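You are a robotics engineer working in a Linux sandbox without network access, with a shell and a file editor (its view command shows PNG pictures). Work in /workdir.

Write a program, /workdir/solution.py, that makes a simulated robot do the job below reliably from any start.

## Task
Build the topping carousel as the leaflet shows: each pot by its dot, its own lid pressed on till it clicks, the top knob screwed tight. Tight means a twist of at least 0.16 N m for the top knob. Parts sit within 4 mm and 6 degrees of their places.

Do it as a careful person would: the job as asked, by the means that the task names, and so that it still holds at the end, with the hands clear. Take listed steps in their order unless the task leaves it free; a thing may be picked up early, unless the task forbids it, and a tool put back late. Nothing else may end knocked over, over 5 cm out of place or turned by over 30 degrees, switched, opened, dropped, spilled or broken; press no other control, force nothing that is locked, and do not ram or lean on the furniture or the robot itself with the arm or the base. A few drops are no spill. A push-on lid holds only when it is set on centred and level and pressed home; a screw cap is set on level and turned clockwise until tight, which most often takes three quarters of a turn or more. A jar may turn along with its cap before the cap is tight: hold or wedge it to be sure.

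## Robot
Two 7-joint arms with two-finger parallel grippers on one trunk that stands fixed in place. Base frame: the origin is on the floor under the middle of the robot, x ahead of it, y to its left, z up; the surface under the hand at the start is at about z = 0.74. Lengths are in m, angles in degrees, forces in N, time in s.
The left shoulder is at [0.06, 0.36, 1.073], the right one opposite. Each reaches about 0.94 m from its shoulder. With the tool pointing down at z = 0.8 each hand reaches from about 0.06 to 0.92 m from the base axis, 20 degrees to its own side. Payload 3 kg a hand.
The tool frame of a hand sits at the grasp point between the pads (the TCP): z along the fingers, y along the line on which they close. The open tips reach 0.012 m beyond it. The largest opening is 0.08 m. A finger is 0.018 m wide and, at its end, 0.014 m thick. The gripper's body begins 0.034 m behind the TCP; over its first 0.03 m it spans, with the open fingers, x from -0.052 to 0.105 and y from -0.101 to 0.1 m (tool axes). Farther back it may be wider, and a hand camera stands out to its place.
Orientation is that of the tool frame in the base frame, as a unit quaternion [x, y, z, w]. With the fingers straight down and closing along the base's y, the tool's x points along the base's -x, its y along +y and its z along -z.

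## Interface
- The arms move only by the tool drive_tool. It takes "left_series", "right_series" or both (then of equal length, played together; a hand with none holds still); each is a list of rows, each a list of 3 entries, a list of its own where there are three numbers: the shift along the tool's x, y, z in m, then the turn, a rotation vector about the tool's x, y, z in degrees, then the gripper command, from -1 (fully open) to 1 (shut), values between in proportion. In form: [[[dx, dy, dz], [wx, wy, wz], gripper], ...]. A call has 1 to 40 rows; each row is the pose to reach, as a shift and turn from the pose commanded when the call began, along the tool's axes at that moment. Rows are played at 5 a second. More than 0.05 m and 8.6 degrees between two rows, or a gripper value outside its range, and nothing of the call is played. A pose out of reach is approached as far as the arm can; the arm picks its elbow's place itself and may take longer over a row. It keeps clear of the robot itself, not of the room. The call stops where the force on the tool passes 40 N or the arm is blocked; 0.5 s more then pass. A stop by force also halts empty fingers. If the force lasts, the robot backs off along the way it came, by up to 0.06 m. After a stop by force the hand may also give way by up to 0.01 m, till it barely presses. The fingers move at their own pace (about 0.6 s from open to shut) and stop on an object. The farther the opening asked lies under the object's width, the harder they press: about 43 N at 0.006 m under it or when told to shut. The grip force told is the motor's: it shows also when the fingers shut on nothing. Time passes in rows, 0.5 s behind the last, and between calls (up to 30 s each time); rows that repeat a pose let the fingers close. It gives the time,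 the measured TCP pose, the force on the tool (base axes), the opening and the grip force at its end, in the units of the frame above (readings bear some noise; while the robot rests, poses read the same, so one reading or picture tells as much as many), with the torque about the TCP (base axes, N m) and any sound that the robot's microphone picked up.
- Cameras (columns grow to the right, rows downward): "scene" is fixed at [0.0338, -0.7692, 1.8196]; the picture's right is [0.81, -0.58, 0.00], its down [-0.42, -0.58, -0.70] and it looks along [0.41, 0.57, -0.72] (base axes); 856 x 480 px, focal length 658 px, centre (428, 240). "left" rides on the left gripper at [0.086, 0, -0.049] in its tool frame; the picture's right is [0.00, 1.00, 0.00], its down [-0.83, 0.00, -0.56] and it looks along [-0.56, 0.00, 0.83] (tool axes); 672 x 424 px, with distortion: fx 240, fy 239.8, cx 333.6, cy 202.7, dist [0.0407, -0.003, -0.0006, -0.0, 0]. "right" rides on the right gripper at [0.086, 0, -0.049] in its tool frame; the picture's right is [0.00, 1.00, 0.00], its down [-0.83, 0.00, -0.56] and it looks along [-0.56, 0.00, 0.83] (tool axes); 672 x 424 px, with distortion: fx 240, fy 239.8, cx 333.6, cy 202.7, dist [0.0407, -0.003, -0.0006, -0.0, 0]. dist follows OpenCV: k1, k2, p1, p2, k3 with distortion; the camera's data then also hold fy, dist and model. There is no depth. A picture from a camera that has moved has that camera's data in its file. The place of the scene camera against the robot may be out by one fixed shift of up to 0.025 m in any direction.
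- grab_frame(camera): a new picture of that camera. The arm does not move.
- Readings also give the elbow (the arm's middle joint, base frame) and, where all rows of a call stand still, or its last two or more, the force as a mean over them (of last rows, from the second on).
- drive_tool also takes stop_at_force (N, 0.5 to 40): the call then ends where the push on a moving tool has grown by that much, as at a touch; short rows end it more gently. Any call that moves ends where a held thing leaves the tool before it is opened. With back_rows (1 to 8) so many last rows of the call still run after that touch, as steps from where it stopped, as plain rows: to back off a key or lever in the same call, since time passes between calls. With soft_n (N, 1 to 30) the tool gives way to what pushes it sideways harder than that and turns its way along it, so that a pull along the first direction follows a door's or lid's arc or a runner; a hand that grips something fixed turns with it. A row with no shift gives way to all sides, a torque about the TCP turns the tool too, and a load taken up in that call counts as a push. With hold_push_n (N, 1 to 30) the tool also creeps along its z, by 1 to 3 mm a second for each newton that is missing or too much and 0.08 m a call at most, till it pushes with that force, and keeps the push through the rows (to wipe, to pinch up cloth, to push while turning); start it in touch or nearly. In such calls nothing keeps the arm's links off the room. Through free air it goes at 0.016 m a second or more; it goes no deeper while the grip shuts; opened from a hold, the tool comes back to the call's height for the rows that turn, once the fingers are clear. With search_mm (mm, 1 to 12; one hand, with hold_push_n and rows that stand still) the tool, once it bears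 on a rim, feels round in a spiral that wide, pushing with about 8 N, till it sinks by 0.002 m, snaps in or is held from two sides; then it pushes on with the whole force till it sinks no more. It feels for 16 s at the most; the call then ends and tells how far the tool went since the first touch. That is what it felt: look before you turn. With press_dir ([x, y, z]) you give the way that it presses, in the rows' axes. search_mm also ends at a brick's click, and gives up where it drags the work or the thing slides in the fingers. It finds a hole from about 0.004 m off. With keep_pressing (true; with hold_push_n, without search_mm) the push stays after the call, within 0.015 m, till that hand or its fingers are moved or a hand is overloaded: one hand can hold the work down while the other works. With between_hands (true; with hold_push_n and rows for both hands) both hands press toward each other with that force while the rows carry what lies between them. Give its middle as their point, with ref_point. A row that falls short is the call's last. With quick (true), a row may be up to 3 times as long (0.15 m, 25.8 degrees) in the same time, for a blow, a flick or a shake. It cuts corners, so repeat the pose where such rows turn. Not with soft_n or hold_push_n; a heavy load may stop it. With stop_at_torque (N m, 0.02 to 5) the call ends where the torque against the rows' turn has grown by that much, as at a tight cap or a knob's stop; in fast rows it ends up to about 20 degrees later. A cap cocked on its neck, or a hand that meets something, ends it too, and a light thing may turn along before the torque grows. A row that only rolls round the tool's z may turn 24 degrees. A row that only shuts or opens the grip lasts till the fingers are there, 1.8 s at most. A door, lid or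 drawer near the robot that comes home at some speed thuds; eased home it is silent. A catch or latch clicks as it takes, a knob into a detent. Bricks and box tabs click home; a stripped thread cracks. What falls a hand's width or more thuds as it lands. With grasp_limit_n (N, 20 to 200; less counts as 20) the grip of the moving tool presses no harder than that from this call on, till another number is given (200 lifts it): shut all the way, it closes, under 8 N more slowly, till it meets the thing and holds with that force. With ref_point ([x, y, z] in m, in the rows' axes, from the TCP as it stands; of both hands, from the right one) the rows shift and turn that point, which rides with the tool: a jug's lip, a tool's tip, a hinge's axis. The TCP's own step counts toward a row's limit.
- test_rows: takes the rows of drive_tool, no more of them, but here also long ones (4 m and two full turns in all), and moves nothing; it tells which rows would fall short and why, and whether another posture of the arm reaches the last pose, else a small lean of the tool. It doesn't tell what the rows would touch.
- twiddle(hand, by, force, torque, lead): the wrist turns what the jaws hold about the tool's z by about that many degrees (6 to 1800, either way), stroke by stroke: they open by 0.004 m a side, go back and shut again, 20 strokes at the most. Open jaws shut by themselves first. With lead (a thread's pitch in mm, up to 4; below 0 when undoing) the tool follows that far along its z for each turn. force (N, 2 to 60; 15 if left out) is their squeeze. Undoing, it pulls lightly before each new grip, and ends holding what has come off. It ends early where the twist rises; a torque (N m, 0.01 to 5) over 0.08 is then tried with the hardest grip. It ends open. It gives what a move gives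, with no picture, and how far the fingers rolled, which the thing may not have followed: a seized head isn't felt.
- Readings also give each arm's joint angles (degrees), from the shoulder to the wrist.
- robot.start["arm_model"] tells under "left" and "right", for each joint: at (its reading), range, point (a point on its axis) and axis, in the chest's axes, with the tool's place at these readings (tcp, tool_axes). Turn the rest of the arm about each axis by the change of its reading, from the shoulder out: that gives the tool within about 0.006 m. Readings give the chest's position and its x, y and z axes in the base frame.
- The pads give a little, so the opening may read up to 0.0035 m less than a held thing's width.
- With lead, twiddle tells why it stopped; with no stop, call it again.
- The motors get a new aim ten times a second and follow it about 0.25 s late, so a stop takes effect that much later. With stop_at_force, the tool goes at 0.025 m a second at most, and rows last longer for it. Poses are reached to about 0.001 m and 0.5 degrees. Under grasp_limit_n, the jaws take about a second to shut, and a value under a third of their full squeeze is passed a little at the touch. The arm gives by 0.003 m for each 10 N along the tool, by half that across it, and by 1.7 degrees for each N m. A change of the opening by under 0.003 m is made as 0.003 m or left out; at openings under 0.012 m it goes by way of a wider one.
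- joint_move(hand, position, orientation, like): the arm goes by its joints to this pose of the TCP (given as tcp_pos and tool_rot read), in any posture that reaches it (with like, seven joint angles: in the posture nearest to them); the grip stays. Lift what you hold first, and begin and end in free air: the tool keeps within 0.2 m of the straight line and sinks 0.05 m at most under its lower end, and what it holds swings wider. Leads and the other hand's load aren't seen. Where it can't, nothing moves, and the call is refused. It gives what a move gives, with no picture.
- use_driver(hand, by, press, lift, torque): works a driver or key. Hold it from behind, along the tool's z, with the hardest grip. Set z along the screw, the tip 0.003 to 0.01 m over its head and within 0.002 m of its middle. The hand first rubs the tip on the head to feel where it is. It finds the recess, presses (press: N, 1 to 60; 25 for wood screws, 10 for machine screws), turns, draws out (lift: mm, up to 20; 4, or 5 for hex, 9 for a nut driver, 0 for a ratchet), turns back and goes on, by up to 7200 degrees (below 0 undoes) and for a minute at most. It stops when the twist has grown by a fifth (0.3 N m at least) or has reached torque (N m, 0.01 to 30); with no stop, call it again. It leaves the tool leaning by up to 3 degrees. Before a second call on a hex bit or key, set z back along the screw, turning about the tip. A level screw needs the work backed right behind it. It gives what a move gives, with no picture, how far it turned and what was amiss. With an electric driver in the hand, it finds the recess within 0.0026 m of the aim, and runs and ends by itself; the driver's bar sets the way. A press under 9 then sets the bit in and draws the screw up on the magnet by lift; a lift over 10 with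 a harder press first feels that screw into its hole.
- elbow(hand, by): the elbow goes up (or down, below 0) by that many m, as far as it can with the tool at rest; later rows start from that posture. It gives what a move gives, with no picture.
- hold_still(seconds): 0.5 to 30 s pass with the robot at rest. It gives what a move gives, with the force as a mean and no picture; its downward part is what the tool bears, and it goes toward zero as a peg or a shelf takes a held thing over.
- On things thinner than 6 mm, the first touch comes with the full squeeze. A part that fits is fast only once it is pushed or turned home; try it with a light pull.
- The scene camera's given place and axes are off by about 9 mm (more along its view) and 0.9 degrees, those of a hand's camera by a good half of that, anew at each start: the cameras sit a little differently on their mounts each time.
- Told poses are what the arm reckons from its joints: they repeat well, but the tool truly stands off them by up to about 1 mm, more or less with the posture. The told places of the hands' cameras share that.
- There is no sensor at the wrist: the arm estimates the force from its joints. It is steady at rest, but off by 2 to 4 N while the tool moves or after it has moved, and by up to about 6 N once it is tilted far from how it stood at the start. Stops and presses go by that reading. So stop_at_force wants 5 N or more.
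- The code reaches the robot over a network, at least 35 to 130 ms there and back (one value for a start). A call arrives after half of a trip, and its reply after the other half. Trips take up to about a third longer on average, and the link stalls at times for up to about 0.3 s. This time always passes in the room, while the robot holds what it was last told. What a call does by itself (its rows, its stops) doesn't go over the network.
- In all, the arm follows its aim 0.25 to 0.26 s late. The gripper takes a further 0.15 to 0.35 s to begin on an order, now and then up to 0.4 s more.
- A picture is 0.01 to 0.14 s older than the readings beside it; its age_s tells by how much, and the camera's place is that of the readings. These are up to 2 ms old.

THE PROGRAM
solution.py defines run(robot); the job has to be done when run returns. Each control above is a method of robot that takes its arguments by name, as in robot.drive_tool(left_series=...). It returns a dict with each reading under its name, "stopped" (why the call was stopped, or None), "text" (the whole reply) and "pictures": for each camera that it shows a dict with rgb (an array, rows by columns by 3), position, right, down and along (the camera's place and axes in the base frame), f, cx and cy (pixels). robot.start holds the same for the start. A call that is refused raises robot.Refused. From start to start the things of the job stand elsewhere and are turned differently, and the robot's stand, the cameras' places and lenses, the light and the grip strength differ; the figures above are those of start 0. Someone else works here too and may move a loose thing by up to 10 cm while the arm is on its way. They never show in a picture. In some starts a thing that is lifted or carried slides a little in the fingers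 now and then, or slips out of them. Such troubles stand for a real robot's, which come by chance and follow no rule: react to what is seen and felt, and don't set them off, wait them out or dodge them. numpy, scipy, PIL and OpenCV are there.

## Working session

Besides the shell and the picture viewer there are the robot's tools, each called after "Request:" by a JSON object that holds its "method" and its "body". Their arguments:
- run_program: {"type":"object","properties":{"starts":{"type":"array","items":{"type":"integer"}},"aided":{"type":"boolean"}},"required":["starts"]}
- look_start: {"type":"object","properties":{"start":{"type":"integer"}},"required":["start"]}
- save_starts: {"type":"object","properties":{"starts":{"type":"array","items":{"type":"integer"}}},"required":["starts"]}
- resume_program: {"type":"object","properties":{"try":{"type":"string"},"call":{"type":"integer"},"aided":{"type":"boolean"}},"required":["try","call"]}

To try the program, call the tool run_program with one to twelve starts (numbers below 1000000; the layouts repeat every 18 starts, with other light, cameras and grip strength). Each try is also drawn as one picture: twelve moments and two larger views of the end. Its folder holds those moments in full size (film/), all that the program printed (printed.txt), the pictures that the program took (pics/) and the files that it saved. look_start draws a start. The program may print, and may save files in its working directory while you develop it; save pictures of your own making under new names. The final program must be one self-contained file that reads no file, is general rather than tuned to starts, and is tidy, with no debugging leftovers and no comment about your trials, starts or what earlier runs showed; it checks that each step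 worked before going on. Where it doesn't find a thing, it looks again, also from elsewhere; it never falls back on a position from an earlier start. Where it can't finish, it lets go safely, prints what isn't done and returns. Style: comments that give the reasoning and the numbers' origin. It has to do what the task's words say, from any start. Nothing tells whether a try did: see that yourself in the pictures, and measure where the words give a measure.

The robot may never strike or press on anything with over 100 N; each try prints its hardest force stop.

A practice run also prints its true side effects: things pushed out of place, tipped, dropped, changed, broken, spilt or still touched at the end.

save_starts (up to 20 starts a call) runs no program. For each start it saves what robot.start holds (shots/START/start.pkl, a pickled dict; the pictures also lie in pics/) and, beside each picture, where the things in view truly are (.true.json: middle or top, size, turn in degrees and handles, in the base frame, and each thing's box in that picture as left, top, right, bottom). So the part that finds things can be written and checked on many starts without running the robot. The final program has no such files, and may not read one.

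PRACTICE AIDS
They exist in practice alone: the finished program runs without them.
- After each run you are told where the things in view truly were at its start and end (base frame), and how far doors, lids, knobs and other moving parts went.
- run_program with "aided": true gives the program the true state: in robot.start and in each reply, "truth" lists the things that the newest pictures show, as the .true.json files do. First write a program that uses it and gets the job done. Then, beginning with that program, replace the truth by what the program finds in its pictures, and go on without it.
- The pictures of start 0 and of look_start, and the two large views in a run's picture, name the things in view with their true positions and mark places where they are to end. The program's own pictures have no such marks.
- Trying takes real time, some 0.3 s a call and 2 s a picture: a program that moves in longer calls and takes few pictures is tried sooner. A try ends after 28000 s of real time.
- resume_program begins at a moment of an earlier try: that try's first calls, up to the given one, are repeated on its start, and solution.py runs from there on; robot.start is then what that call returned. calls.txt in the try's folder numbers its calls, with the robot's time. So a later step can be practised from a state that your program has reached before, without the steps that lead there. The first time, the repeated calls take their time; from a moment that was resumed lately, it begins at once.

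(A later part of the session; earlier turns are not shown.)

View /workdir/dev/m.png

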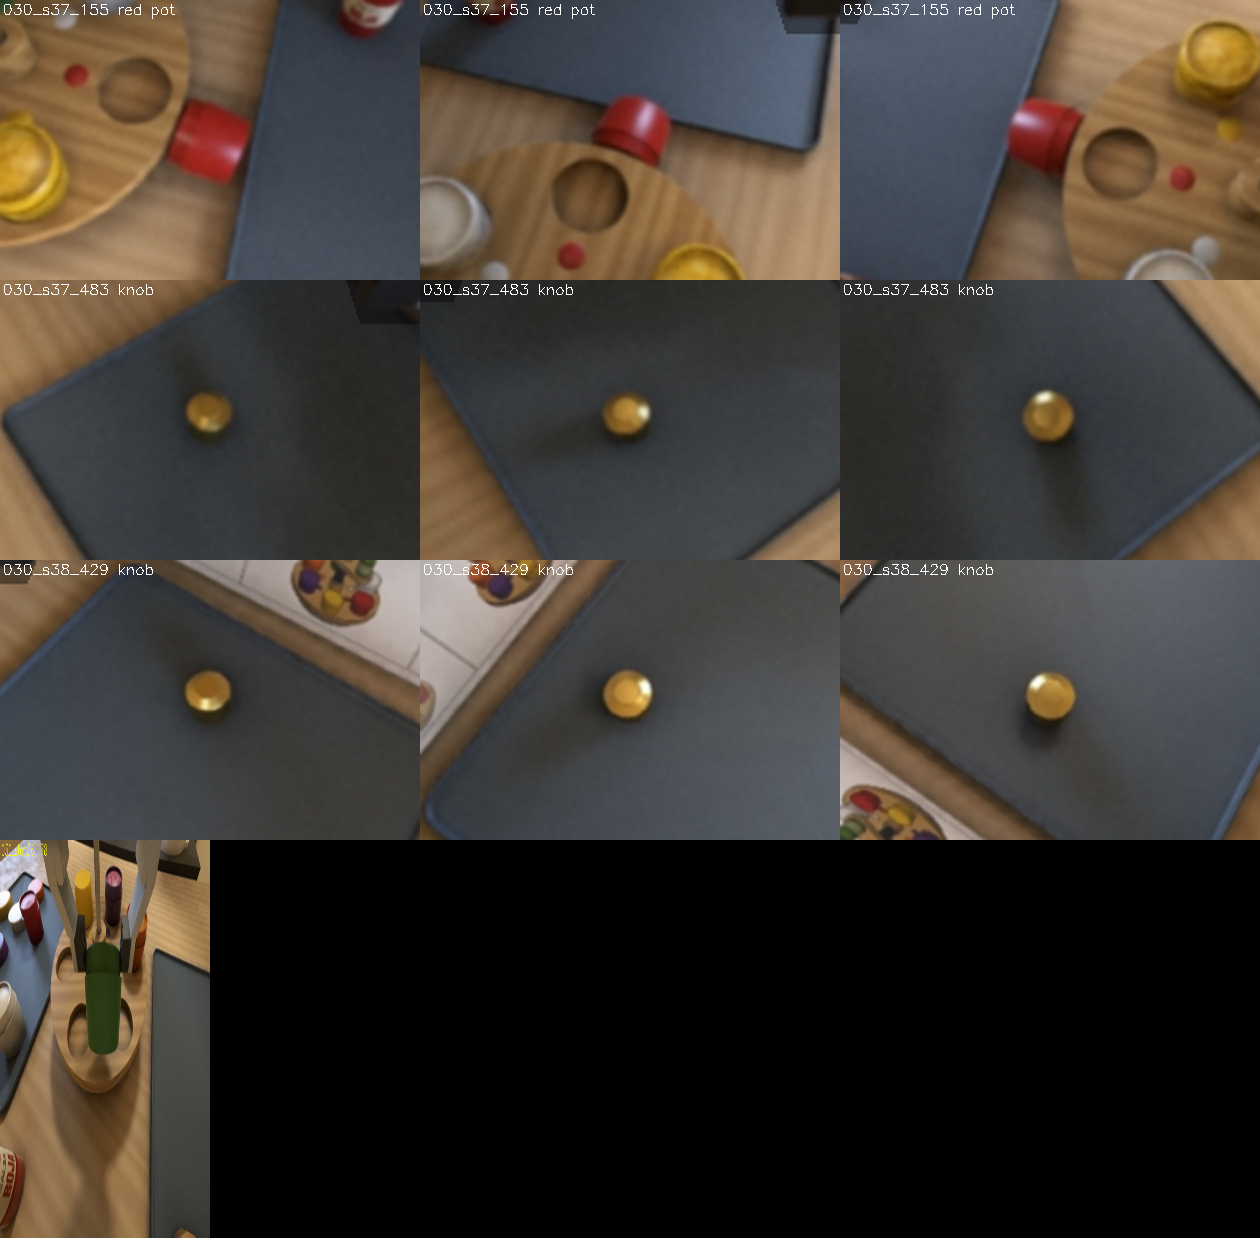

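```bash
cd /workdir; ls; ls dev; wc -l dev/src/*; cat dev/build.py; cat dev/src/10_head*
```

```text
dev
pics
runs
shots
solution.py
start0
b2.py
b2s.py
bench.py
build.py
built.py
built_v1.py
data.py
debug.py
dump.py
eps
faults.py
g1.py
g2.py
g3.py
geo.py
ideal.py
k1.py
kin.py
l2.py
l3.py
l4.py
l5.py
left0.png
left1.png
lib.py
lids.py
logm.py
low.py
m.png
m0.npy
m0r.npy
m2.png
mini.py
mont.py
n1.py
p.py
r1.py
right0.png
right1.png
s1.py
s2.py
s3.py
s4.py
scene0.png
scene1.png
src
src_v1
src_v2
src_v3
src_v4
sub.py
survey.py
t1.py
t10.py
t2.py
t3.py
t4.py
t5.py
t6.py
t7.py
t8.py
t9.py
table.pkl
tr.py
v.sh
v1.py
v2.py
why.py
    73 dev/src/10_head.py
   212 dev/src/20_shapes.py
   418 dev/src/30_vision.py
   226 dev/src/40_arm.py
   337 dev/src/50_table.py
   630 dev/src/60_job.py
  1896 total
import glob,sys,re
src=''.join(open(f).read() for f in sorted(glob.glob('/workdir/dev/src/[0-9]*.py')))
dev=src+open('/workdir/dev/debug.py').read()
open('/workdir/dev/built.py','w').write(dev)
if __name__=='__main__':
    final=''.join(l for l in src.splitlines(True) if '# DBG' not in l)
    open('/workdir/solution.py','w').write(final if 'final' in sys.argv else dev+(open('/workdir/dev/faults.py').read() if 'faults' in sys.argv else ''))
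    compile(final,'f','exec'); print(len(final.splitlines()),'lines')
"""Builds the topping carousel of the leaflet.

Order of the leaflet: bearing ring, turntable, six pots, six lids, spacer column,
bottle tier, knob, two bottles.

Everything is found with the hand cameras. Each part has a small model of its edges,
which is fitted to the pictures. The same fit, over views from several sides, tells how
each camera sits on its mount. A part is looked at again just before it is gripped,
in the fingers just before it is set down, and once more after the hand has left it.

Lengths are in m and angles in degrees. The sizes of parts and hand were measured in
hand-camera pictures and by the grip's opening, unless the robot's description gives them.
"""
import collections
import contextlib
import copy
import itertools

import cv2
import numpy as np
from scipy.linalg import block_diag
from scipy.spatial.transform import Rotation

TABLE_Z = 0.74           # given with the robot
TRAY_FLOOR = 0.004       # the trays' floors lie this far above the table
TRAY_RIM = 0.009         # and their rims this far
UP = np.array([0.0, 0.0, 1.0])


class Trouble(Exception):
    """A step went wrong in a way that a fresh look and another try may mend."""


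def about_z(degrees):
    return Rotation.from_euler("z", degrees, degrees=True).as_matrix()


def heading(degrees):
    return np.array([np.cos(np.radians(degrees)), np.sin(np.radians(degrees)), 0.0])


def bearing(vector):
    return np.degrees(np.arctan2(vector[1], vector[0]))


def wrap(degrees, period=360):
    return (degrees + period / 2) % period - period / 2


def apart(a, b):
    """Distance between two places, seen from above."""
    return float(np.hypot(a[0] - b[0], a[1] - b[1]))


def at_height(place, z):
    return np.array([place[0], place[1], z])


def ramp(x, zero, one):
    return np.clip((x - zero) / (one - zero), 0, 1)


def tool_rotation(yaw, pitch):
    """The tool's axes, with the jaws closing along a level line.

    At yaw 0 and pitch 0 the fingers point down and the camera is on the robot's side.
    A pitch above 0 lowers the camera; one below 0 lifts it over the fingertips.
    """
    yaw, pitch = np.broadcast_arrays(yaw, pitch)
    turn = Rotation.from_euler("ZY", np.stack([yaw, -pitch], -1), degrees=True)
    return turn.as_matrix() @ np.diag([-1.0, 1.0, -1.0])
```

```bash
cd /workdir; cat dev/src/20_*
```

```text
# ---------------------------------------------------------------------------- the parts

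# The turntable's dots, counter-clockwise from its own x axis, as the leaflet draws them.
DOTS = ("orange", "purple", "yellow", "red", "white", "green")
ORDER = ("ring", "turntable",
         *(f"{colour} {kind}" for kind in ("pot", "lid")
           for colour in ("yellow", "purple", "orange", "green", "white", "red")),
         "spacer", "tier", "knob", "green bottle", "red bottle")
FLAT = ("turntable", "tier")                   # the two wide parts, whose yaw matters
WELL_CIRCLE, DOT_CIRCLE = 0.087, 0.047
TIER_WELL = 0.054        # from the tier's bore to either bottle well


def circle(radius, z, x=0.0, y=0.0, start=0.0, sweep=360.0):
    """Points and tangents along a level circle or arc."""
    count = max(4, int(np.clip(radius / 0.0008, 16, 90) * sweep / 360))
    angle = np.radians(start + (np.arange(count) + 0.5) * sweep / count)
    cos, sin = np.cos(angle), np.sin(angle)
    return np.c_[x + radius * cos, y + radius * sin, z + 0 * cos, -sin, cos, 0 * cos]


def hidden(points, eye, cylinders):
    """Which points are hidden from the eye by upright cylinders (x, y, r, low, high)."""
    x, y, radius, low, high = cylinders.T
    ray = eye - points
    rise = np.where(abs(ray[:, 2:]) < 1e-6, 1e-6, ray[:, 2:])
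    ends = (low - points[:, 2:]) / rise, (high - 2e-4 - points[:, 2:]) / rise
    first, last = np.maximum(np.minimum(*ends), 0), np.minimum(np.maximum(*ends), 1)
    dx, dy = x - points[:, :1], y - points[:, 1:2]
    nearest = (dx * ray[:, :1] + dy * ray[:, 1:2]) / ((ray[:, :2] ** 2).sum(1)[:, None] + 1e-12)
    nearest = np.minimum(np.maximum(nearest, first), last)
    miss = np.hypot(dx - nearest * ray[:, :1], dy - nearest * ray[:, 1:2])
    return ((first < last) & (miss < radius - 2e-4)).any(1)


class Shape:
    """A part's form, with the origin in the middle of its underside.

    profile: (radius, height) of its turned body; edges: its sharp edges;
    core: (radius, height) of level discs that show its colour;
    grip: where along its axis it is held, and the opening read then;
    fallen: the same for when it has fallen over.
    """

    def __init__(self, profile, edges, core, grip=None, fallen=None, plates=()):
        self.profile, self.edges, self.core = np.array(profile), np.vstack(edges), core
        self.grip, self.fallen = grip, fallen or grip
        self.walls = np.array([(*a, *b) for a, b in itertools.pairwise(profile)
                               if b[1] - a[1] > 0.003])
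        steps = [(0, 0, r0 + (r1 - r0) * (i + (r1 < r0)) / n,
                  z0 + (z1 - z0) * i / n, z0 + (z1 - z0) * (i + 1) / n)
                 for r0, z0, r1, z1 in self.walls
                 for n in [1 if r0 == r1 else 4] for i in range(n)]
        self.cylinders = np.array(steps + list(plates))
        self.pieces = [np.vstack([circle(radius, z, x, y)[:, :3] for z in (low, high)])
                       for x, y, radius, low, high in self.cylinders]
        self.height = self.profile[-1, 1]
        self.radius = max(np.hypot(*piece[:, :2].T).max() for piece in self.pieces)
        underside = [circle(radius, 0)[:, :3] for radius in np.arange(0.01, profile[0][0], 0.02)]
        self.skin = np.vstack(self.pieces + underside)[::2]

    def outline(self, eye):
        """Points and tangents of the edges and silhouettes that show from this eye."""
        parts = [self.edges]
        distance, azimuth = np.hypot(*eye[:2]), np.arctan2(eye[1], eye[0])
        for r0, z0, r1, z1 in self.walls:
            slope = (r1 - r0) / (z1 - z0)
            cosine = (r0 + slope * (eye[2] - z0)) / max(distance, 1e-6)
            if abs(cosine) < 0.95:
                along = np.linspace(0.15, 0.85, int(np.clip((z1 - z0) / 0.003, 3, 16)))
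                radius, z = r0 + (r1 - r0) * along, z0 + (z1 - z0) * along
                for angle in azimuth + np.arccos(cosine) * np.array([-1, 1]):
                    cos, sin = np.cos(angle), np.sin(angle)
                    parts.append(np.c_[radius * cos, radius * sin, z,
                                       np.tile([slope * cos, slope * sin, 1], (len(z), 1))])
        parts = np.vstack(parts)
        return parts[~hidden(parts[:, :3], eye, self.cylinders)]


def around(radius, size, z):
    return [circle(size, z, *(radius * heading(60 * i))[:2]) for i in range(6)]


BORE = 0.0053
TIER_SIDES = np.array([(x, y, 0.014, 1, 0, 0) for x in np.linspace(-0.05, 0.05, 16)
                       for y in (-0.027, 0.027)])
SHAPES = {
    "foot": Shape([(0.0943, 0), (0.0943, 0.024), (0.005, 0.024), (0.005, 0.166),
                   (0.004, 0.166), (0.004, 0.179)],
                  [circle(0.0943, 0.024)], [(0.085, 0.024)]),
    "ring": Shape([(0.027, 0), (0.027, 0.012)],
                  [circle(0.027, 0), circle(0.027, 0.012), circle(BORE, 0.012)],
                  [(0.023, 0.012)], grip=(0.0148, 0.0517), fallen=(0.006, 0.0525)),
    "turntable": Shape([(0.12, 0), (0.12, 0.014), (0.017, 0.014), (0.017, 0.04)],
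                       [circle(0.12, 0.014), circle(0.017, 0.04), circle(BORE, 0.04),
                        *around(WELL_CIRCLE, 0.0245, 0.014), *around(DOT_CIRCLE, 0.0083, 0.014)],
                       [(0.11, 0.014)], grip=(0.0295, 0.0338)),
    "pot": Shape([(0.0228, 0), (0.0263, 0.0323), (0.0244, 0.0323), (0.0244, 0.043)],
                 [circle(0.0228, 0), circle(0.0263, 0.0323), circle(0.0244, 0.043),
                  circle(0.0218, 0.043)],
                 [(0.019, 0.012), (0.021, 0.04)], grip=(0.034, 0.0502), fallen=(0.03, 0.0502)),
    "lid": Shape([(0.028, 0), (0.028, 0.015)],
                 [circle(0.028, 0), circle(0.024, 0), circle(0.028, 0.015)],
                 [(0.024, 0.015)], grip=(0.016, 0.054), fallen=(0.0075, 0.055)),
    "spacer": Shape([(0.013, 0), (0.013, 0.06)],
                    [circle(0.013, 0), circle(0.013, 0.06), circle(BORE, 0.06)],
                    [(0.01, 0.01), (0.01, 0.03), (0.01, 0.055)], grip=(0.045, 0.025)),
    "tier": Shape([(0.013, 0.014), (0.013, 0.03)],
                  [circle(0.013, 0.03), circle(BORE, 0.03), TIER_SIDES,
                   circle(0.019, 0.014, TIER_WELL), circle(0.019, 0.014, -TIER_WELL),
                   circle(0.027, 0.014, 0.053, 0, -90, 180), circle(0.027, 0.014, -0.053, 0, 90, 180)],
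                  [(0.024, 0.014)], grip=(0.0285, 0.025),
                  plates=[(x, 0, 0.027, 0, 0.014) for x in np.linspace(-0.053, 0.053, 7)]),
    "knob": Shape([(0.0157, 0), (0.0157, 0.023), (0.0087, 0.0284)],
                  [circle(0.0157, 0), circle(0.0157, 0.023), circle(0.0087, 0.0284)],
                  [(0.012, 0.01), (0.012, 0.023)], grip=(0.016, 0.0313)),
    "bottle": Shape([(0.018, 0), (0.018, 0.054), (0.0088, 0.069), (0.0088, 0.076),
                     (0.0098, 0.076), (0.0098, 0.09)],
                    [circle(0.018, 0), circle(0.018, 0.018), circle(0.018, 0.042),
                     circle(0.0098, 0.09)],
                    [(0.012, 0.008), (0.012, 0.055), (0.007, 0.082)],
                    grip=(0.082, 0.0204), fallen=(0.045, 0.0355)),
}
SPINDLE_TIP = TABLE_Z + SHAPES["foot"].height
# Height above the table of each part that goes on the spindle: the parts below it, added up.
STACK = {"ring": 0.024, "turntable": 0.036, "spacer": 0.076, "tier": 0.136, "knob": 0.166}


def dip(pitch):
    """How much lower a leaning fingertip (0.018 wide, 0.012 long) reaches than an upright one."""
    lean = np.radians(abs(pitch))
    return 0.009 * np.sin(lean) - 0.012 * (1 - np.cos(lean))


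class Thing:
    """One part and what is known of its whereabouts."""

    def __init__(self, kind, colour):
        self.kind, self.colour, self.shape = kind, colour, SHAPES[kind]
        self.name = f"{colour} {kind}" if kind in ("pot", "lid", "bottle") else kind
        self.pos, self.rot = None, np.eye(3)
        self.done = self.doubted = False

    def put(self, pos, rot):
        """The same thing in another pose."""
        other = copy.copy(self)
        other.pos, other.rot = pos, rot
        return other

    def turn_over(self):
        self.pos, self.rot = self.to_base(self.shape.height * UP), self.rot * [1, -1, -1]

    @property
    def yaw(self):
        return bearing(self.rot[:, 0])

    @property
    def tilt(self):
        return np.degrees(np.arccos(np.clip(self.rot[2, 2], -1, 1)))

    @property
    def plumb(self):
        """Whether its axis is taken to be exactly upright, either way up."""
        return abs(self.rot[2, 2]) > 1 - 1e-8

    @property
    def top(self):
        return self.to_base(self.shape.skin)[:, 2].max()

    @property
    def bottom(self):
        return self.to_base(self.shape.skin)[:, 2].min()

    @property
    def width(self):
        return (self.shape.grip if self.tilt < 35 else self.shape.fallen)[1]

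    def grip_point(self, yaw, pitch, shallow):
        """Where the TCP goes. A shallow grip (up to 1) draws the hand back, to reach farther or
        to stay over a tray's rim, but leaves 0.005 m of the thing between the fingertips."""
        point = self.to_base([0, 0, (self.shape.grip if self.tilt < 35 else self.shape.fallen)[0]])
        if self.tilt < 35:
            point[2] += dip(pitch)
        else:
            point[2] = max(point[2], self.bottom + 0.016 + dip(pitch))
        leeway = np.clip(self.top + dip(pitch) - point[2] + 0.007, 0, 0.008 if self.tilt < 35 else 0.004)
        return point - shallow * leeway * tool_rotation(yaw, pitch)[..., 2]

    def to_base(self, points):
        return self.pos + np.asarray(points) @ self.rot.T

    def to_own(self, points):
        return (points - self.pos) @ self.rot

    def outline(self, view, others=()):
        """Edge points and tangents that this view should show, in the base frame."""
        own = self.shape.outline(self.to_own(view.eye))
        points, tangents = self.to_base(own[:, :3]), own[:, 3:] @ self.rot.T
        keep = view.sees(points) & self.in_the_open(points, view, others)
        return points[keep], tangents[keep]

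    def in_plain_view(self, view, others):
        whole = self.shape.outline(self.to_own(view.eye))
        return len(self.outline(view, others)[0]) > 0.7 * len(whole)

    def in_the_open(self, points, view, others):
        shown = np.ones(len(points), bool)
        for other in others:
            if other.name != self.name and apart(other.pos, self.pos) < other.shape.radius + 0.15:
                shown &= ~hidden(other.to_own(points), other.to_own(view.eye), other.shape.cylinders)
        return shown
```

```bash
cd /workdir; cat dev/src/30_*
```

```text
# ---------------------------------------------------------------------------- the hand

OPEN = 0.08
CLEARANCE = 0.016        # how much wider than a part the fingers open to pass it


def finger_boxes(width):
    """Both fingers as boxes (x, y, z from; x, y, z to): pad, slanted middle and root."""
    one = np.array([(-0.0095, 0, -0.006, 0.0095, 0.0145, 0.012),
                    (-0.0105, 0, -0.014, 0.0105, 0.020, -0.006),
                    (-0.0105, 0.008, -0.034, 0.0105, 0.025, -0.014)])
    one[:, [1, 4]] += width / 2
    return np.vstack([one, one[:, [0, 4, 2, 3, 1, 5]] * [1, -1, 1, 1, -1, 1]])


# Palm, the block opposite the camera, the camera on its stick, and the wrist.
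BODY_BOXES = np.array([(-0.032, -0.102, -0.1, 0.032, 0.102, -0.034),
                       (-0.054, -0.045, -0.13, 0.0, 0.045, -0.044),
                       (0.072, -0.026, -0.09, 0.112, 0.026, -0.034),
                       (0.0, -0.02, -0.115, 0.1, 0.02, -0.08),
                       (-0.05, -0.05, -0.27, 0.05, 0.05, -0.1)])


def corners(box):
    return np.array(list(itertools.product(*box.reshape(2, 3).T)))


def surface(boxes, spacing):
    """Points all over the faces of some boxes."""
    points = []
    for box in boxes:
        lines = [np.linspace(a, b, int((b - a) / spacing) + 2) for a, b in box.reshape(2, 3).T]
        grid = np.stack(np.meshgrid(*lines), -1).reshape(-1, 3)
        points.append(grid[((grid == box[:3]) | (grid == box[3:])).any(1)])
    return np.vstack(points)


# The points lie close enough for the spindle not to slip between them.
BODY = surface(BODY_BOXES, 0.012)
# From the wrist's middle, with y along the sixth joint's axis and z towards the elbow.
FOREARM = surface(np.array([(-0.055, -0.12, -0.04, 0.055, 0.12, 0.2),
                            (-0.06, -0.08, 0.2, 0.06, 0.08, 0.32)]), 0.014)
HALF_BALL = np.array([np.cos(drop) * heading(azimuth) - np.sin(drop) * UP
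                      for drop in np.radians([0, 30, 60, 85]) for azimuth in range(0, 360, 30)])


# ---------------------------------------------------------------------------- seeing

# Hue (degrees), least saturation and least brightness of each colour after white balance.
# The ranges take in both a pot and its filling.
HUES = {"red": (-12, 11, 0.55, 0.2), "orange": (17, 35, 0.66, 0.5),
        "yellow": (41, 58, 0.55, 0.5), "green": (66, 150, 0.35, 0.12),
        "purple": (-105, -24, 0.27, 0.2), "brass": (30, 52, 0.55, 0.25),
        "wood": (27, 42, 0.42, 0.35)}
SEEN = 0.25              # edges match by 0.3 to 0.9 on a part, and by less than this beside it
TABLE_TINT = np.array([1.12, 1.0, 0.82])       # the table's colour when marble shows neutral


def faint_slope(brightness):
    """The slope, in grey levels a pixel, of an edge that counts by half. The cameras' grain
    makes about 1 and the wood's figure up to 3 in full light; in shadow, all edges are fainter."""
    return np.clip(1 + 0.04 * brightness, 2, 5)


class Camera:
    """What is learnt about a hand camera: its true seat on the mount and its tint."""

    def __init__(self, picture, tcp, tool):
        eye, axes = self.told(picture)
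        self.eye_in_tool, self.axes_in_tool = (eye - tcp) @ tool, tool.T @ axes
        self.forget()

    def forget(self):
        self.shift, self.turn, self.gain = np.zeros(3), np.eye(3), np.ones(3)
        self.doubt = 0.01                      # how far the seat may still be off

    def balance(self, views):
        """Set the white balance from the strip of table in front of the trays."""
        floor = Floor(views)
        strip = (floor.x > 0.3) & (floor.x < 0.48) & (abs(floor.y - 0.15) < 0.45)
        laid = [floor.seen(view, view.image, TABLE_Z) for view in views]
        colour = np.median(np.vstack([image[strip & (weight > 0.5)] for image, weight in laid]), 0)
        self.gain = TABLE_TINT / (colour / colour[1])
        for view in views:
            view.refresh()

    @staticmethod
    def told(picture):
        axes = np.column_stack([picture["right"], picture["down"], picture["along"]])
        return np.array(picture["position"], float), Rotation.from_matrix(axes).as_matrix()


class View:
    """A picture with the camera's place and the pose of the hand that took it."""

    def __init__(self, picture, camera, width):
        self.camera, self.width = camera, width
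        self.told_eye, self.told_axes = camera.told(picture)
        self.tool = self.told_axes @ camera.axes_in_tool.T
        self.tcp = self.told_eye - self.tool @ camera.eye_in_tool
        self.focal = np.array([picture["f"], picture.get("fy", picture["f"])])
        self.centre = np.array([picture["cx"], picture["cy"]])
        self.lens = np.array(picture.get("dist", np.zeros(5)), float)
        self.image = cv2.GaussianBlur(picture["rgb"].astype(np.float32), (0, 0), 0.7)
        self.tensor = None
        self.refresh()

    def refresh(self):
        """Take over the camera's latest calibration."""
        self.eye = self.told_eye + self.told_axes @ self.camera.shift
        self.axes = self.told_axes @ self.camera.turn
        self.paints = {}
        # The fingers, and the palm's rounded edge as it shows at the picture's border.
        self.hand = (np.vstack([finger_boxes(self.width), (-0.03, -0.1, -0.04, 0.012, 0.1, -0.034)])
                     + self.camera.doubt * np.array([-1, -1, -1, 1, 1, 1]))
        self.free = np.ones(self.image.shape[:2], np.uint8)
        for box in self.hand:
            outline = self.project(self.tcp + corners(box) @ self.tool.T)
            cv2.fillConvexPoly(self.free, cv2.convexHull(outline.round().astype(np.int32)), 0)

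    def project(self, points):
        local = (points - self.eye) @ self.axes
        depth = np.maximum(local[..., 2], 1e-3)
        x, y = np.clip(local[..., 0] / depth, -3, 3), np.clip(local[..., 1] / depth, -3, 3)
        k1, k2, p1, p2, k3 = self.lens
        r2 = x * x + y * y
        bounded = np.minimum(r2, 4)            # the lens formula folds back far outside the frame
        scale = 1 + bounded * (k1 + bounded * (k2 + bounded * k3))
        return np.stack([x * scale + 2 * p1 * x * y + p2 * (r2 + 2 * x * x),
                         y * scale + 2 * p2 * x * y + p1 * (r2 + 2 * y * y)],
                        -1) * self.focal + self.centre

    @staticmethod
    def sample(image, pixels, mode=cv2.INTER_LINEAR):
        grid = pixels.reshape(pixels.shape[0], -1, 2).astype(np.float32)
        values = cv2.remap(image, grid, None, mode)
        return values.reshape(pixels.shape[:-1] + image.shape[2:])

    def sees(self, points):
        """Which points lie in the frame and not behind the hand."""
        pixels = self.project(points)
        framed = ((pixels > 4) & (pixels < np.array(self.free.shape[::-1]) - 5)).all(1)
        eye, ray = (self.eye - self.tcp) @ self.tool, (points - self.eye) @ self.tool
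        walls = (self.hand.reshape(-1, 2, 3) - eye) / (ray[:, None, None] + 1e-12)
        enters, leaves = walls.min(2).max(2), walls.max(2).min(2)
        return framed & ~((enters < np.minimum(leaves, 1)) & (leaves > 0)).any(1)

    def paint(self, colour):
        """How well each pixel matches a named colour, from 0 to 1."""
        if not self.paints:
            balanced = self.image * self.camera.gain.astype(np.float32)
            hue, saturation, value = cv2.split(cv2.cvtColor(balanced, cv2.COLOR_RGB2HSV))
            # The cameras set their exposure themselves: brightness counts against the picture's.
            self.paints["hsv"] = wrap(hue), saturation, value / np.median(value[::4, ::4])
        if colour not in self.paints:
            hue, saturation, value = self.paints["hsv"]
            if colour == "black":              # 0.2 to 0.35 on the black parts, 0.3 to 0.45 on a tray
                match = ramp(value, 0.55, 0.2) * ramp(saturation, 0.6, 0.4)
            elif colour == "white":
                match = ramp(saturation, 0.22, 0.13) * ramp(value, 0.6, 0.9)
            else:
                low, high, strong, bright = HUES[colour]
                match = (ramp(hue, low - 6, low) * ramp(hue, high + 6, high)
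                         * ramp(saturation, strong - 0.12, strong) * ramp(value, bright / 2, bright))
            self.paints[colour] = match.astype(np.float32)
        return self.paints[colour]

    def normals(self, points, tangents):
        pixels = self.project(points)
        along = self.project(points + 1e-4 * tangents) - pixels
        along /= np.linalg.norm(along, axis=1)[:, None] + 1e-12
        return pixels, along, along[:, ::-1] * [1, -1]

    def find_edges(self, points, tangents, reach):
        """For each model point, how many pixels away the nearest clear edge runs."""
        pixels, along, normal = self.normals(points, tangents)
        steps = np.arange(-reach - 1, reach + 1.01, 0.5)
        probes = (pixels[:, None, None] + normal[:, None, None] * steps[:, None, None]
                  + along[:, None, None] * np.array([[-1.2], [0], [1.2]]))
        colours = self.sample(self.image, probes, cv2.INTER_CUBIC).mean(2)
        slope = np.linalg.norm(colours[:, 2:] - colours[:, :-2], axis=2)
        before, here, after, steps = slope[:, :-2], slope[:, 1:-1], slope[:, 2:], steps[2:-2]
        merit = np.where((here >= before) & (here >= after), here, 0) * np.exp(-(steps / reach) ** 2)
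        best = np.arange(len(points)), merit.argmax(1)
        bend = np.minimum(before[best] - 2 * here[best] + after[best], -1e-6)
        offset = steps[best[1]] + np.clip(0.25 * (before[best] - after[best]) / bend, -0.5, 0.5)
        return offset, normal, ramp(here[best] / faint_slope(colours.mean((1, 2))), 0.4, 1.4) * (merit[best] > 0)

    def edge_match(self, points, tangents, shifts):
        """How well the picture's edges run along the model's, summed, at each shift."""
        if self.tensor is None:
            soft = cv2.GaussianBlur(self.image, (0, 0), 0.7)
            gx, gy = (cv2.Sobel(soft, cv2.CV_32F, *order, scale=0.125) for order in ((1, 0), (0, 1)))
            tensor = np.stack([(gx * gx - gy * gy).sum(2), 2 * (gx * gy).sum(2)], -1)
            self.tensor = tensor / ((gx * gx + gy * gy).sum(2) + faint_slope(soft.mean(2)) ** 2)[..., None]
        normal = self.normals(points, tangents)[2]
        doubled = np.c_[normal[:, 0] ** 2 - normal[:, 1] ** 2, 2 * normal.prod(1)]
        return (self.sample(self.tensor, self.project(points + shifts[:, None])) * doubled).sum((1, 2))


def adjust(views, things, slack, others=(), reaches=(4, 2.5, 1.5, 1.5), camera=None, yaw=0):
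    """Move things until their outlines lie on the edges of the pictures.

    slack says how far they are expected to be off: along and about x, y and z, with these
    axes turned by yaw. If a camera is named, its seat on the mount is fitted as well.
    """
    spread = np.r_[slack[:3], np.radians(slack[3:])] + 1e-7
    frame = np.kron(np.eye(2), about_z(yaw))
    seat = np.diag([0.008 ** -2] * 3 + [np.radians(1) ** -2] * 3)   # as the description gives it
    stiffness = block_diag(*[frame @ np.diag(spread ** -2) @ frame.T] * len(things),
                           *[seat] * bool(camera))
    moved = np.zeros(len(stiffness))
    for reach in reaches:
        blocks = []
        for view, (index, thing) in itertools.product(views, enumerate(things)):
            points, tangents = thing.outline(view, others)
            if len(points) < 8:
                continue
            offset, normal, weight = view.find_edges(points, tangents, reach)
            probes = view.project(points[:, None] + 1e-5 * np.vstack([np.zeros(3), np.eye(3)]))
            pull = np.einsum("nij,nj->ni", probes[:, 1:] - probes[:, :1], normal) / 1e-5
            slopes, columns = np.c_[pull, np.cross(points - thing.pos, pull)], 6 * index + np.arange(6)
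            if camera:
                slopes = np.c_[slopes, -pull @ view.told_axes,
                               -np.cross(points - view.eye, pull) @ view.axes]
                columns = np.r_[columns, len(moved) - 6 + np.arange(6)]
            blocks.append((columns, slopes, offset, weight))
        step = np.zeros(len(moved))
        for _ in range(6):                     # reweighting lets stray edges drop out
            system, load = stiffness.copy(), -stiffness @ moved
            for columns, slopes, offset, weight in blocks:
                miss = (offset - slopes @ step[columns]) / (0.4 * reach)
                weighted = slopes.T * weight / (1 + miss ** 2) ** 2
                system[np.ix_(columns, columns)] += weighted @ slopes
                load[columns] += weighted @ offset
            step = np.linalg.solve(system, load)
        moved += step
        for thing, change in zip(things, step.reshape(-1, 6)):
            thing.pos = thing.pos + change[:3]
            thing.rot = Rotation.from_rotvec(change[3:]).as_matrix() @ thing.rot
        if camera:
            camera.shift = camera.shift + step[-6:-3]
            camera.turn = camera.turn @ Rotation.from_rotvec(step[-3:]).as_matrix()
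            for view in views:
                view.refresh()


def align(views, thing, span, others=(), turns=(0,), lifts=(0,), step=0.002):
    """Put a thing where, within span, its outline best meets edges, and tell how well it does."""
    line = np.arange(-span, span + 1e-6, step)
    shifts = np.array(list(itertools.product(line, line, lifts)))
    start, best = thing.rot, (-np.inf, np.zeros(3), thing.rot)
    for turn in turns:
        thing.rot = about_z(turn) @ start
        total, count = np.zeros(len(shifts)), 0
        for view in views:
            points, tangents = thing.outline(view, others)
            if len(points) >= 8:
                every = 1 + len(points) // 160
                total += view.edge_match(points[::every], tangents[::every], shifts)
                count += len(points[::every])
        # Where the pictures can't decide, the present estimate wins.
        score = (total / (count + 10) - 0.03 * np.linalg.norm(shifts, axis=1) / span
                 - 0.001 * abs(turn))
        if score.max() > best[0]:
            best = score.max(), shifts[score.argmax()], thing.rot
    thing.pos, thing.rot = thing.pos + best[1], best[2]
    return best[0]


def evidence(views, thing, others=(), ballast=15):
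    """How well a thing's edges and its colour show where it is thought to be (each 0 to 1).

    A few points alone prove nothing, so some more, the ballast, count as missed.
    """
    edges, colours = [0.0, ballast], [0.0, 3.0]
    discs = np.vstack([circle(radius * part, z)[::2, :3] for radius, z in thing.shape.core
                       for part in (0.55, 0.9)])
    for view in views:
        points, tangents = thing.outline(view, others)
        if len(points) >= 8:
            match = view.edge_match(points, tangents, np.zeros((1, 3)))
            edges = np.add(edges, [match[0], len(points)])
        points = thing.to_base(discs)
        points = points[view.sees(points) & thing.in_the_open(points, view, others)]
        if len(points):
            match = view.sample(view.paint(thing.colour), view.project(points))
            colours = np.add(colours, [match.sum(), len(match)])
    return edges[0] / edges[1], colours[0] / colours[1]


def shows_other_face(view, lid, others):
    """Whether a close view shows that a lid lies the other way round than was thought.

    Only its open face has an inner edge. That matches by 0.75 or more, a closed face by under 0.2.
    """
    eye = lid.to_own(view.eye)
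    edge = circle(0.024, lid.shape.height * (eye[2] > 0))
    points, tangents = lid.to_base(edge[:, :3]), edge[:, 3:] @ lid.rot.T
    shown = view.sees(points) & lid.in_the_open(points, view, others)
    if shown.mean() < 0.5 or abs(eye[2]) < 0.4 * np.linalg.norm(eye):      # too little of it shows
        return False
    match = view.edge_match(points[shown], tangents[shown], np.zeros((1, 3)))[0] / shown.sum()
    note("face", lid.name, "eye %.2f match %.2f" % (eye[2] / np.linalg.norm(eye), match))  # DBG
    return (match > 0.45) == (eye[2] > 0)


class Floor:
    """Pictures laid onto a grid over the part of the table that the arms can reach."""

    STEP = 0.004

    def __init__(self, views):
        self.views, self.pixels = views, {}
        self.x, self.y = np.meshgrid(np.arange(0.2, 1.06, self.STEP),
                                     np.arange(-0.75, 1.1, self.STEP), indexing="ij")
        self.points = np.stack([self.x, self.y], -1)

    def seen(self, view, image, z):
        """A picture laid onto the level z, and where it has anything to tell."""
        if (view, z) not in self.pixels:
            pixels = view.project(np.stack([self.x, self.y, z + 0 * self.x], -1))
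            # Flatter than some 35 degrees, things hide one another too much.
            steep = ramp(np.hypot(self.x - view.eye[0], self.y - view.eye[1]) / (view.eye[2] - z), 1.5, 0.8)
            weight = view.sample(view.free, pixels) * steep
            self.pixels[view, z] = pixels.astype(np.float32), weight.astype(np.float32)
        pixels, weight = self.pixels[view, z]
        return view.sample(image, pixels), weight

    def mean(self, images, z):
        maps = [self.seen(view, image, z) for view, image in zip(self.views, images)]
        return sum(m * weight for m, weight in maps) / (sum(weight for _, weight in maps) + 0.1)

    def stencil(self, reach, yaw):
        """For the cells round a middle one, how far they lie from it along and across a yaw."""
        line = np.arange(-int(reach / self.STEP), int(reach / self.STEP) + 1) * self.STEP
        return abs(np.tensordot(about_z(-yaw)[:2, :2], np.meshgrid(line, line, indexing="ij"), 1))

    def smooth(self, values, radius, half_length=0.0, yaw=0.0):
        """The mean over a disc, or over a bar with round ends."""
        along, across = self.stencil(radius + half_length, yaw)
        kernel = np.hypot(np.maximum(along - half_length, 0), across) <= radius
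        return cv2.filter2D(values, -1, np.float32(kernel / kernel.sum()))

    def framed(self, values, size, yaw):
        """By how much the values just inside a rectangle's border pass those just outside it."""
        along, across = self.stencil(0.65 * max(size), yaw)
        out = np.maximum(along - size[0] / 2, across - size[1] / 2) / 0.006
        kernel = -out * np.exp(-out ** 2 / 2)
        return cv2.filter2D(values, -1, np.float32(kernel / kernel[kernel > 0].sum()))

    def near(self, place, radius):
        return np.hypot(self.x - place[0], self.y - place[1]) < radius

    def peaks(self, scores, count, spacing=0.03, least=0.05):
        """The best places in a stack of score maps, each with its map's number."""
        score, found = np.max(scores, 0), []
        while len(found) < count and score.max() > least:
            best = np.unravel_index(score.argmax(), score.shape)
            found.append((self.points[best], np.argmax([layer[best] for layer in scores])))
            score[self.near(self.points[best], spacing)] = 0
        return found

    def standing(self, thing, allowed):
        """Places and yaws where the views show the thing's colour through its whole
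        height, and not all round it."""
        paints = [view.paint(thing.colour) for view in self.views]
        cuts = [(radius, self.mean(paints, TABLE_Z + TRAY_FLOOR / 2 + z)) for radius, z in thing.shape.core]
        half_length, yaws = (TIER_WELL, range(0, 180, 15)) if thing.kind == "tier" else (0, [0])
        scores = []
        for yaw in yaws:
            inside = [self.smooth(cut, radius, half_length, yaw) for radius, cut in cuts]
            round_about = self.smooth(cuts[-1][1], cuts[-1][0] + 0.025, half_length, yaw)
            scores.append(allowed * ((np.mean(inside, 0) + np.min(inside, 0)) / 2 - 0.7 * round_about))
        return [(place, yaws[layer]) for place, layer in self.peaks(scores, 8)]

    def blobs(self, thing, others, heights):
        """Places, not far above the given heights, where the views agree on a patch of the
        thing's colour that no other thing accounts for. Those near its last place come first."""
        paints = [view.paint(thing.colour).copy() for view in self.views]
        for (view, paint), other in itertools.product(zip(self.views, paints), others):
            for piece in other.shape.pieces * (other.colour == thing.colour):
                outline = view.project(other.to_base(piece)).round().astype(np.int32)
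                cv2.fillConvexPoly(paint, cv2.convexHull(outline), 0)
        radius, support = 0.8 * thing.shape.core[0][0], cv2.dilate(heights, np.ones((13, 13)))
        levels, scores = np.arange(TABLE_Z + 0.012, SPINDLE_TIP + 0.02, 0.01), []
        likely = 1 if thing.pos is None else 1 + 2 * self.near(thing.pos, 0.15)
        for z in levels:
            cut = self.mean(paints, z)
            scores.append((self.smooth(cut, radius) - 0.7 * self.smooth(cut, radius + 0.03))
                          * (z > heights) * (z < support + 0.04) * likely)
        return [at_height(place, levels[layer]) for place, layer in self.peaks(scores, 6)]


class Relief:
    """A map of heights in cells of 2 mm, to keep the hands clear of things."""

    STEP, CORNER, SIZE = 0.002, np.array([0.1, -0.9]), (560, 1100)

    def __init__(self, heights):
        self.heights = np.full(self.SIZE, heights, np.float32)

    @classmethod
    def cells(cls, points):
        return np.clip(((points[..., :2] - cls.CORNER) / cls.STEP).round().astype(np.int32),
                       0, np.subtract(cls.SIZE, 1))

    def at(self, points):
        return self.heights[tuple(np.moveaxis(self.cells(points), -1, 0))]

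    def draw(self, points, z):
        """Set the height under a convex body."""
        cv2.fillConvexPoly(self.heights, cv2.convexHull(np.int32(self.cells(points)[:, ::-1])), float(z))

    def widened(self, margin):
        size = 2 * round(margin / self.STEP) + 1
        return Relief(cv2.dilate(self.heights, cv2.getStructuringElement(cv2.MORPH_ELLIPSE, (size, size))))
```

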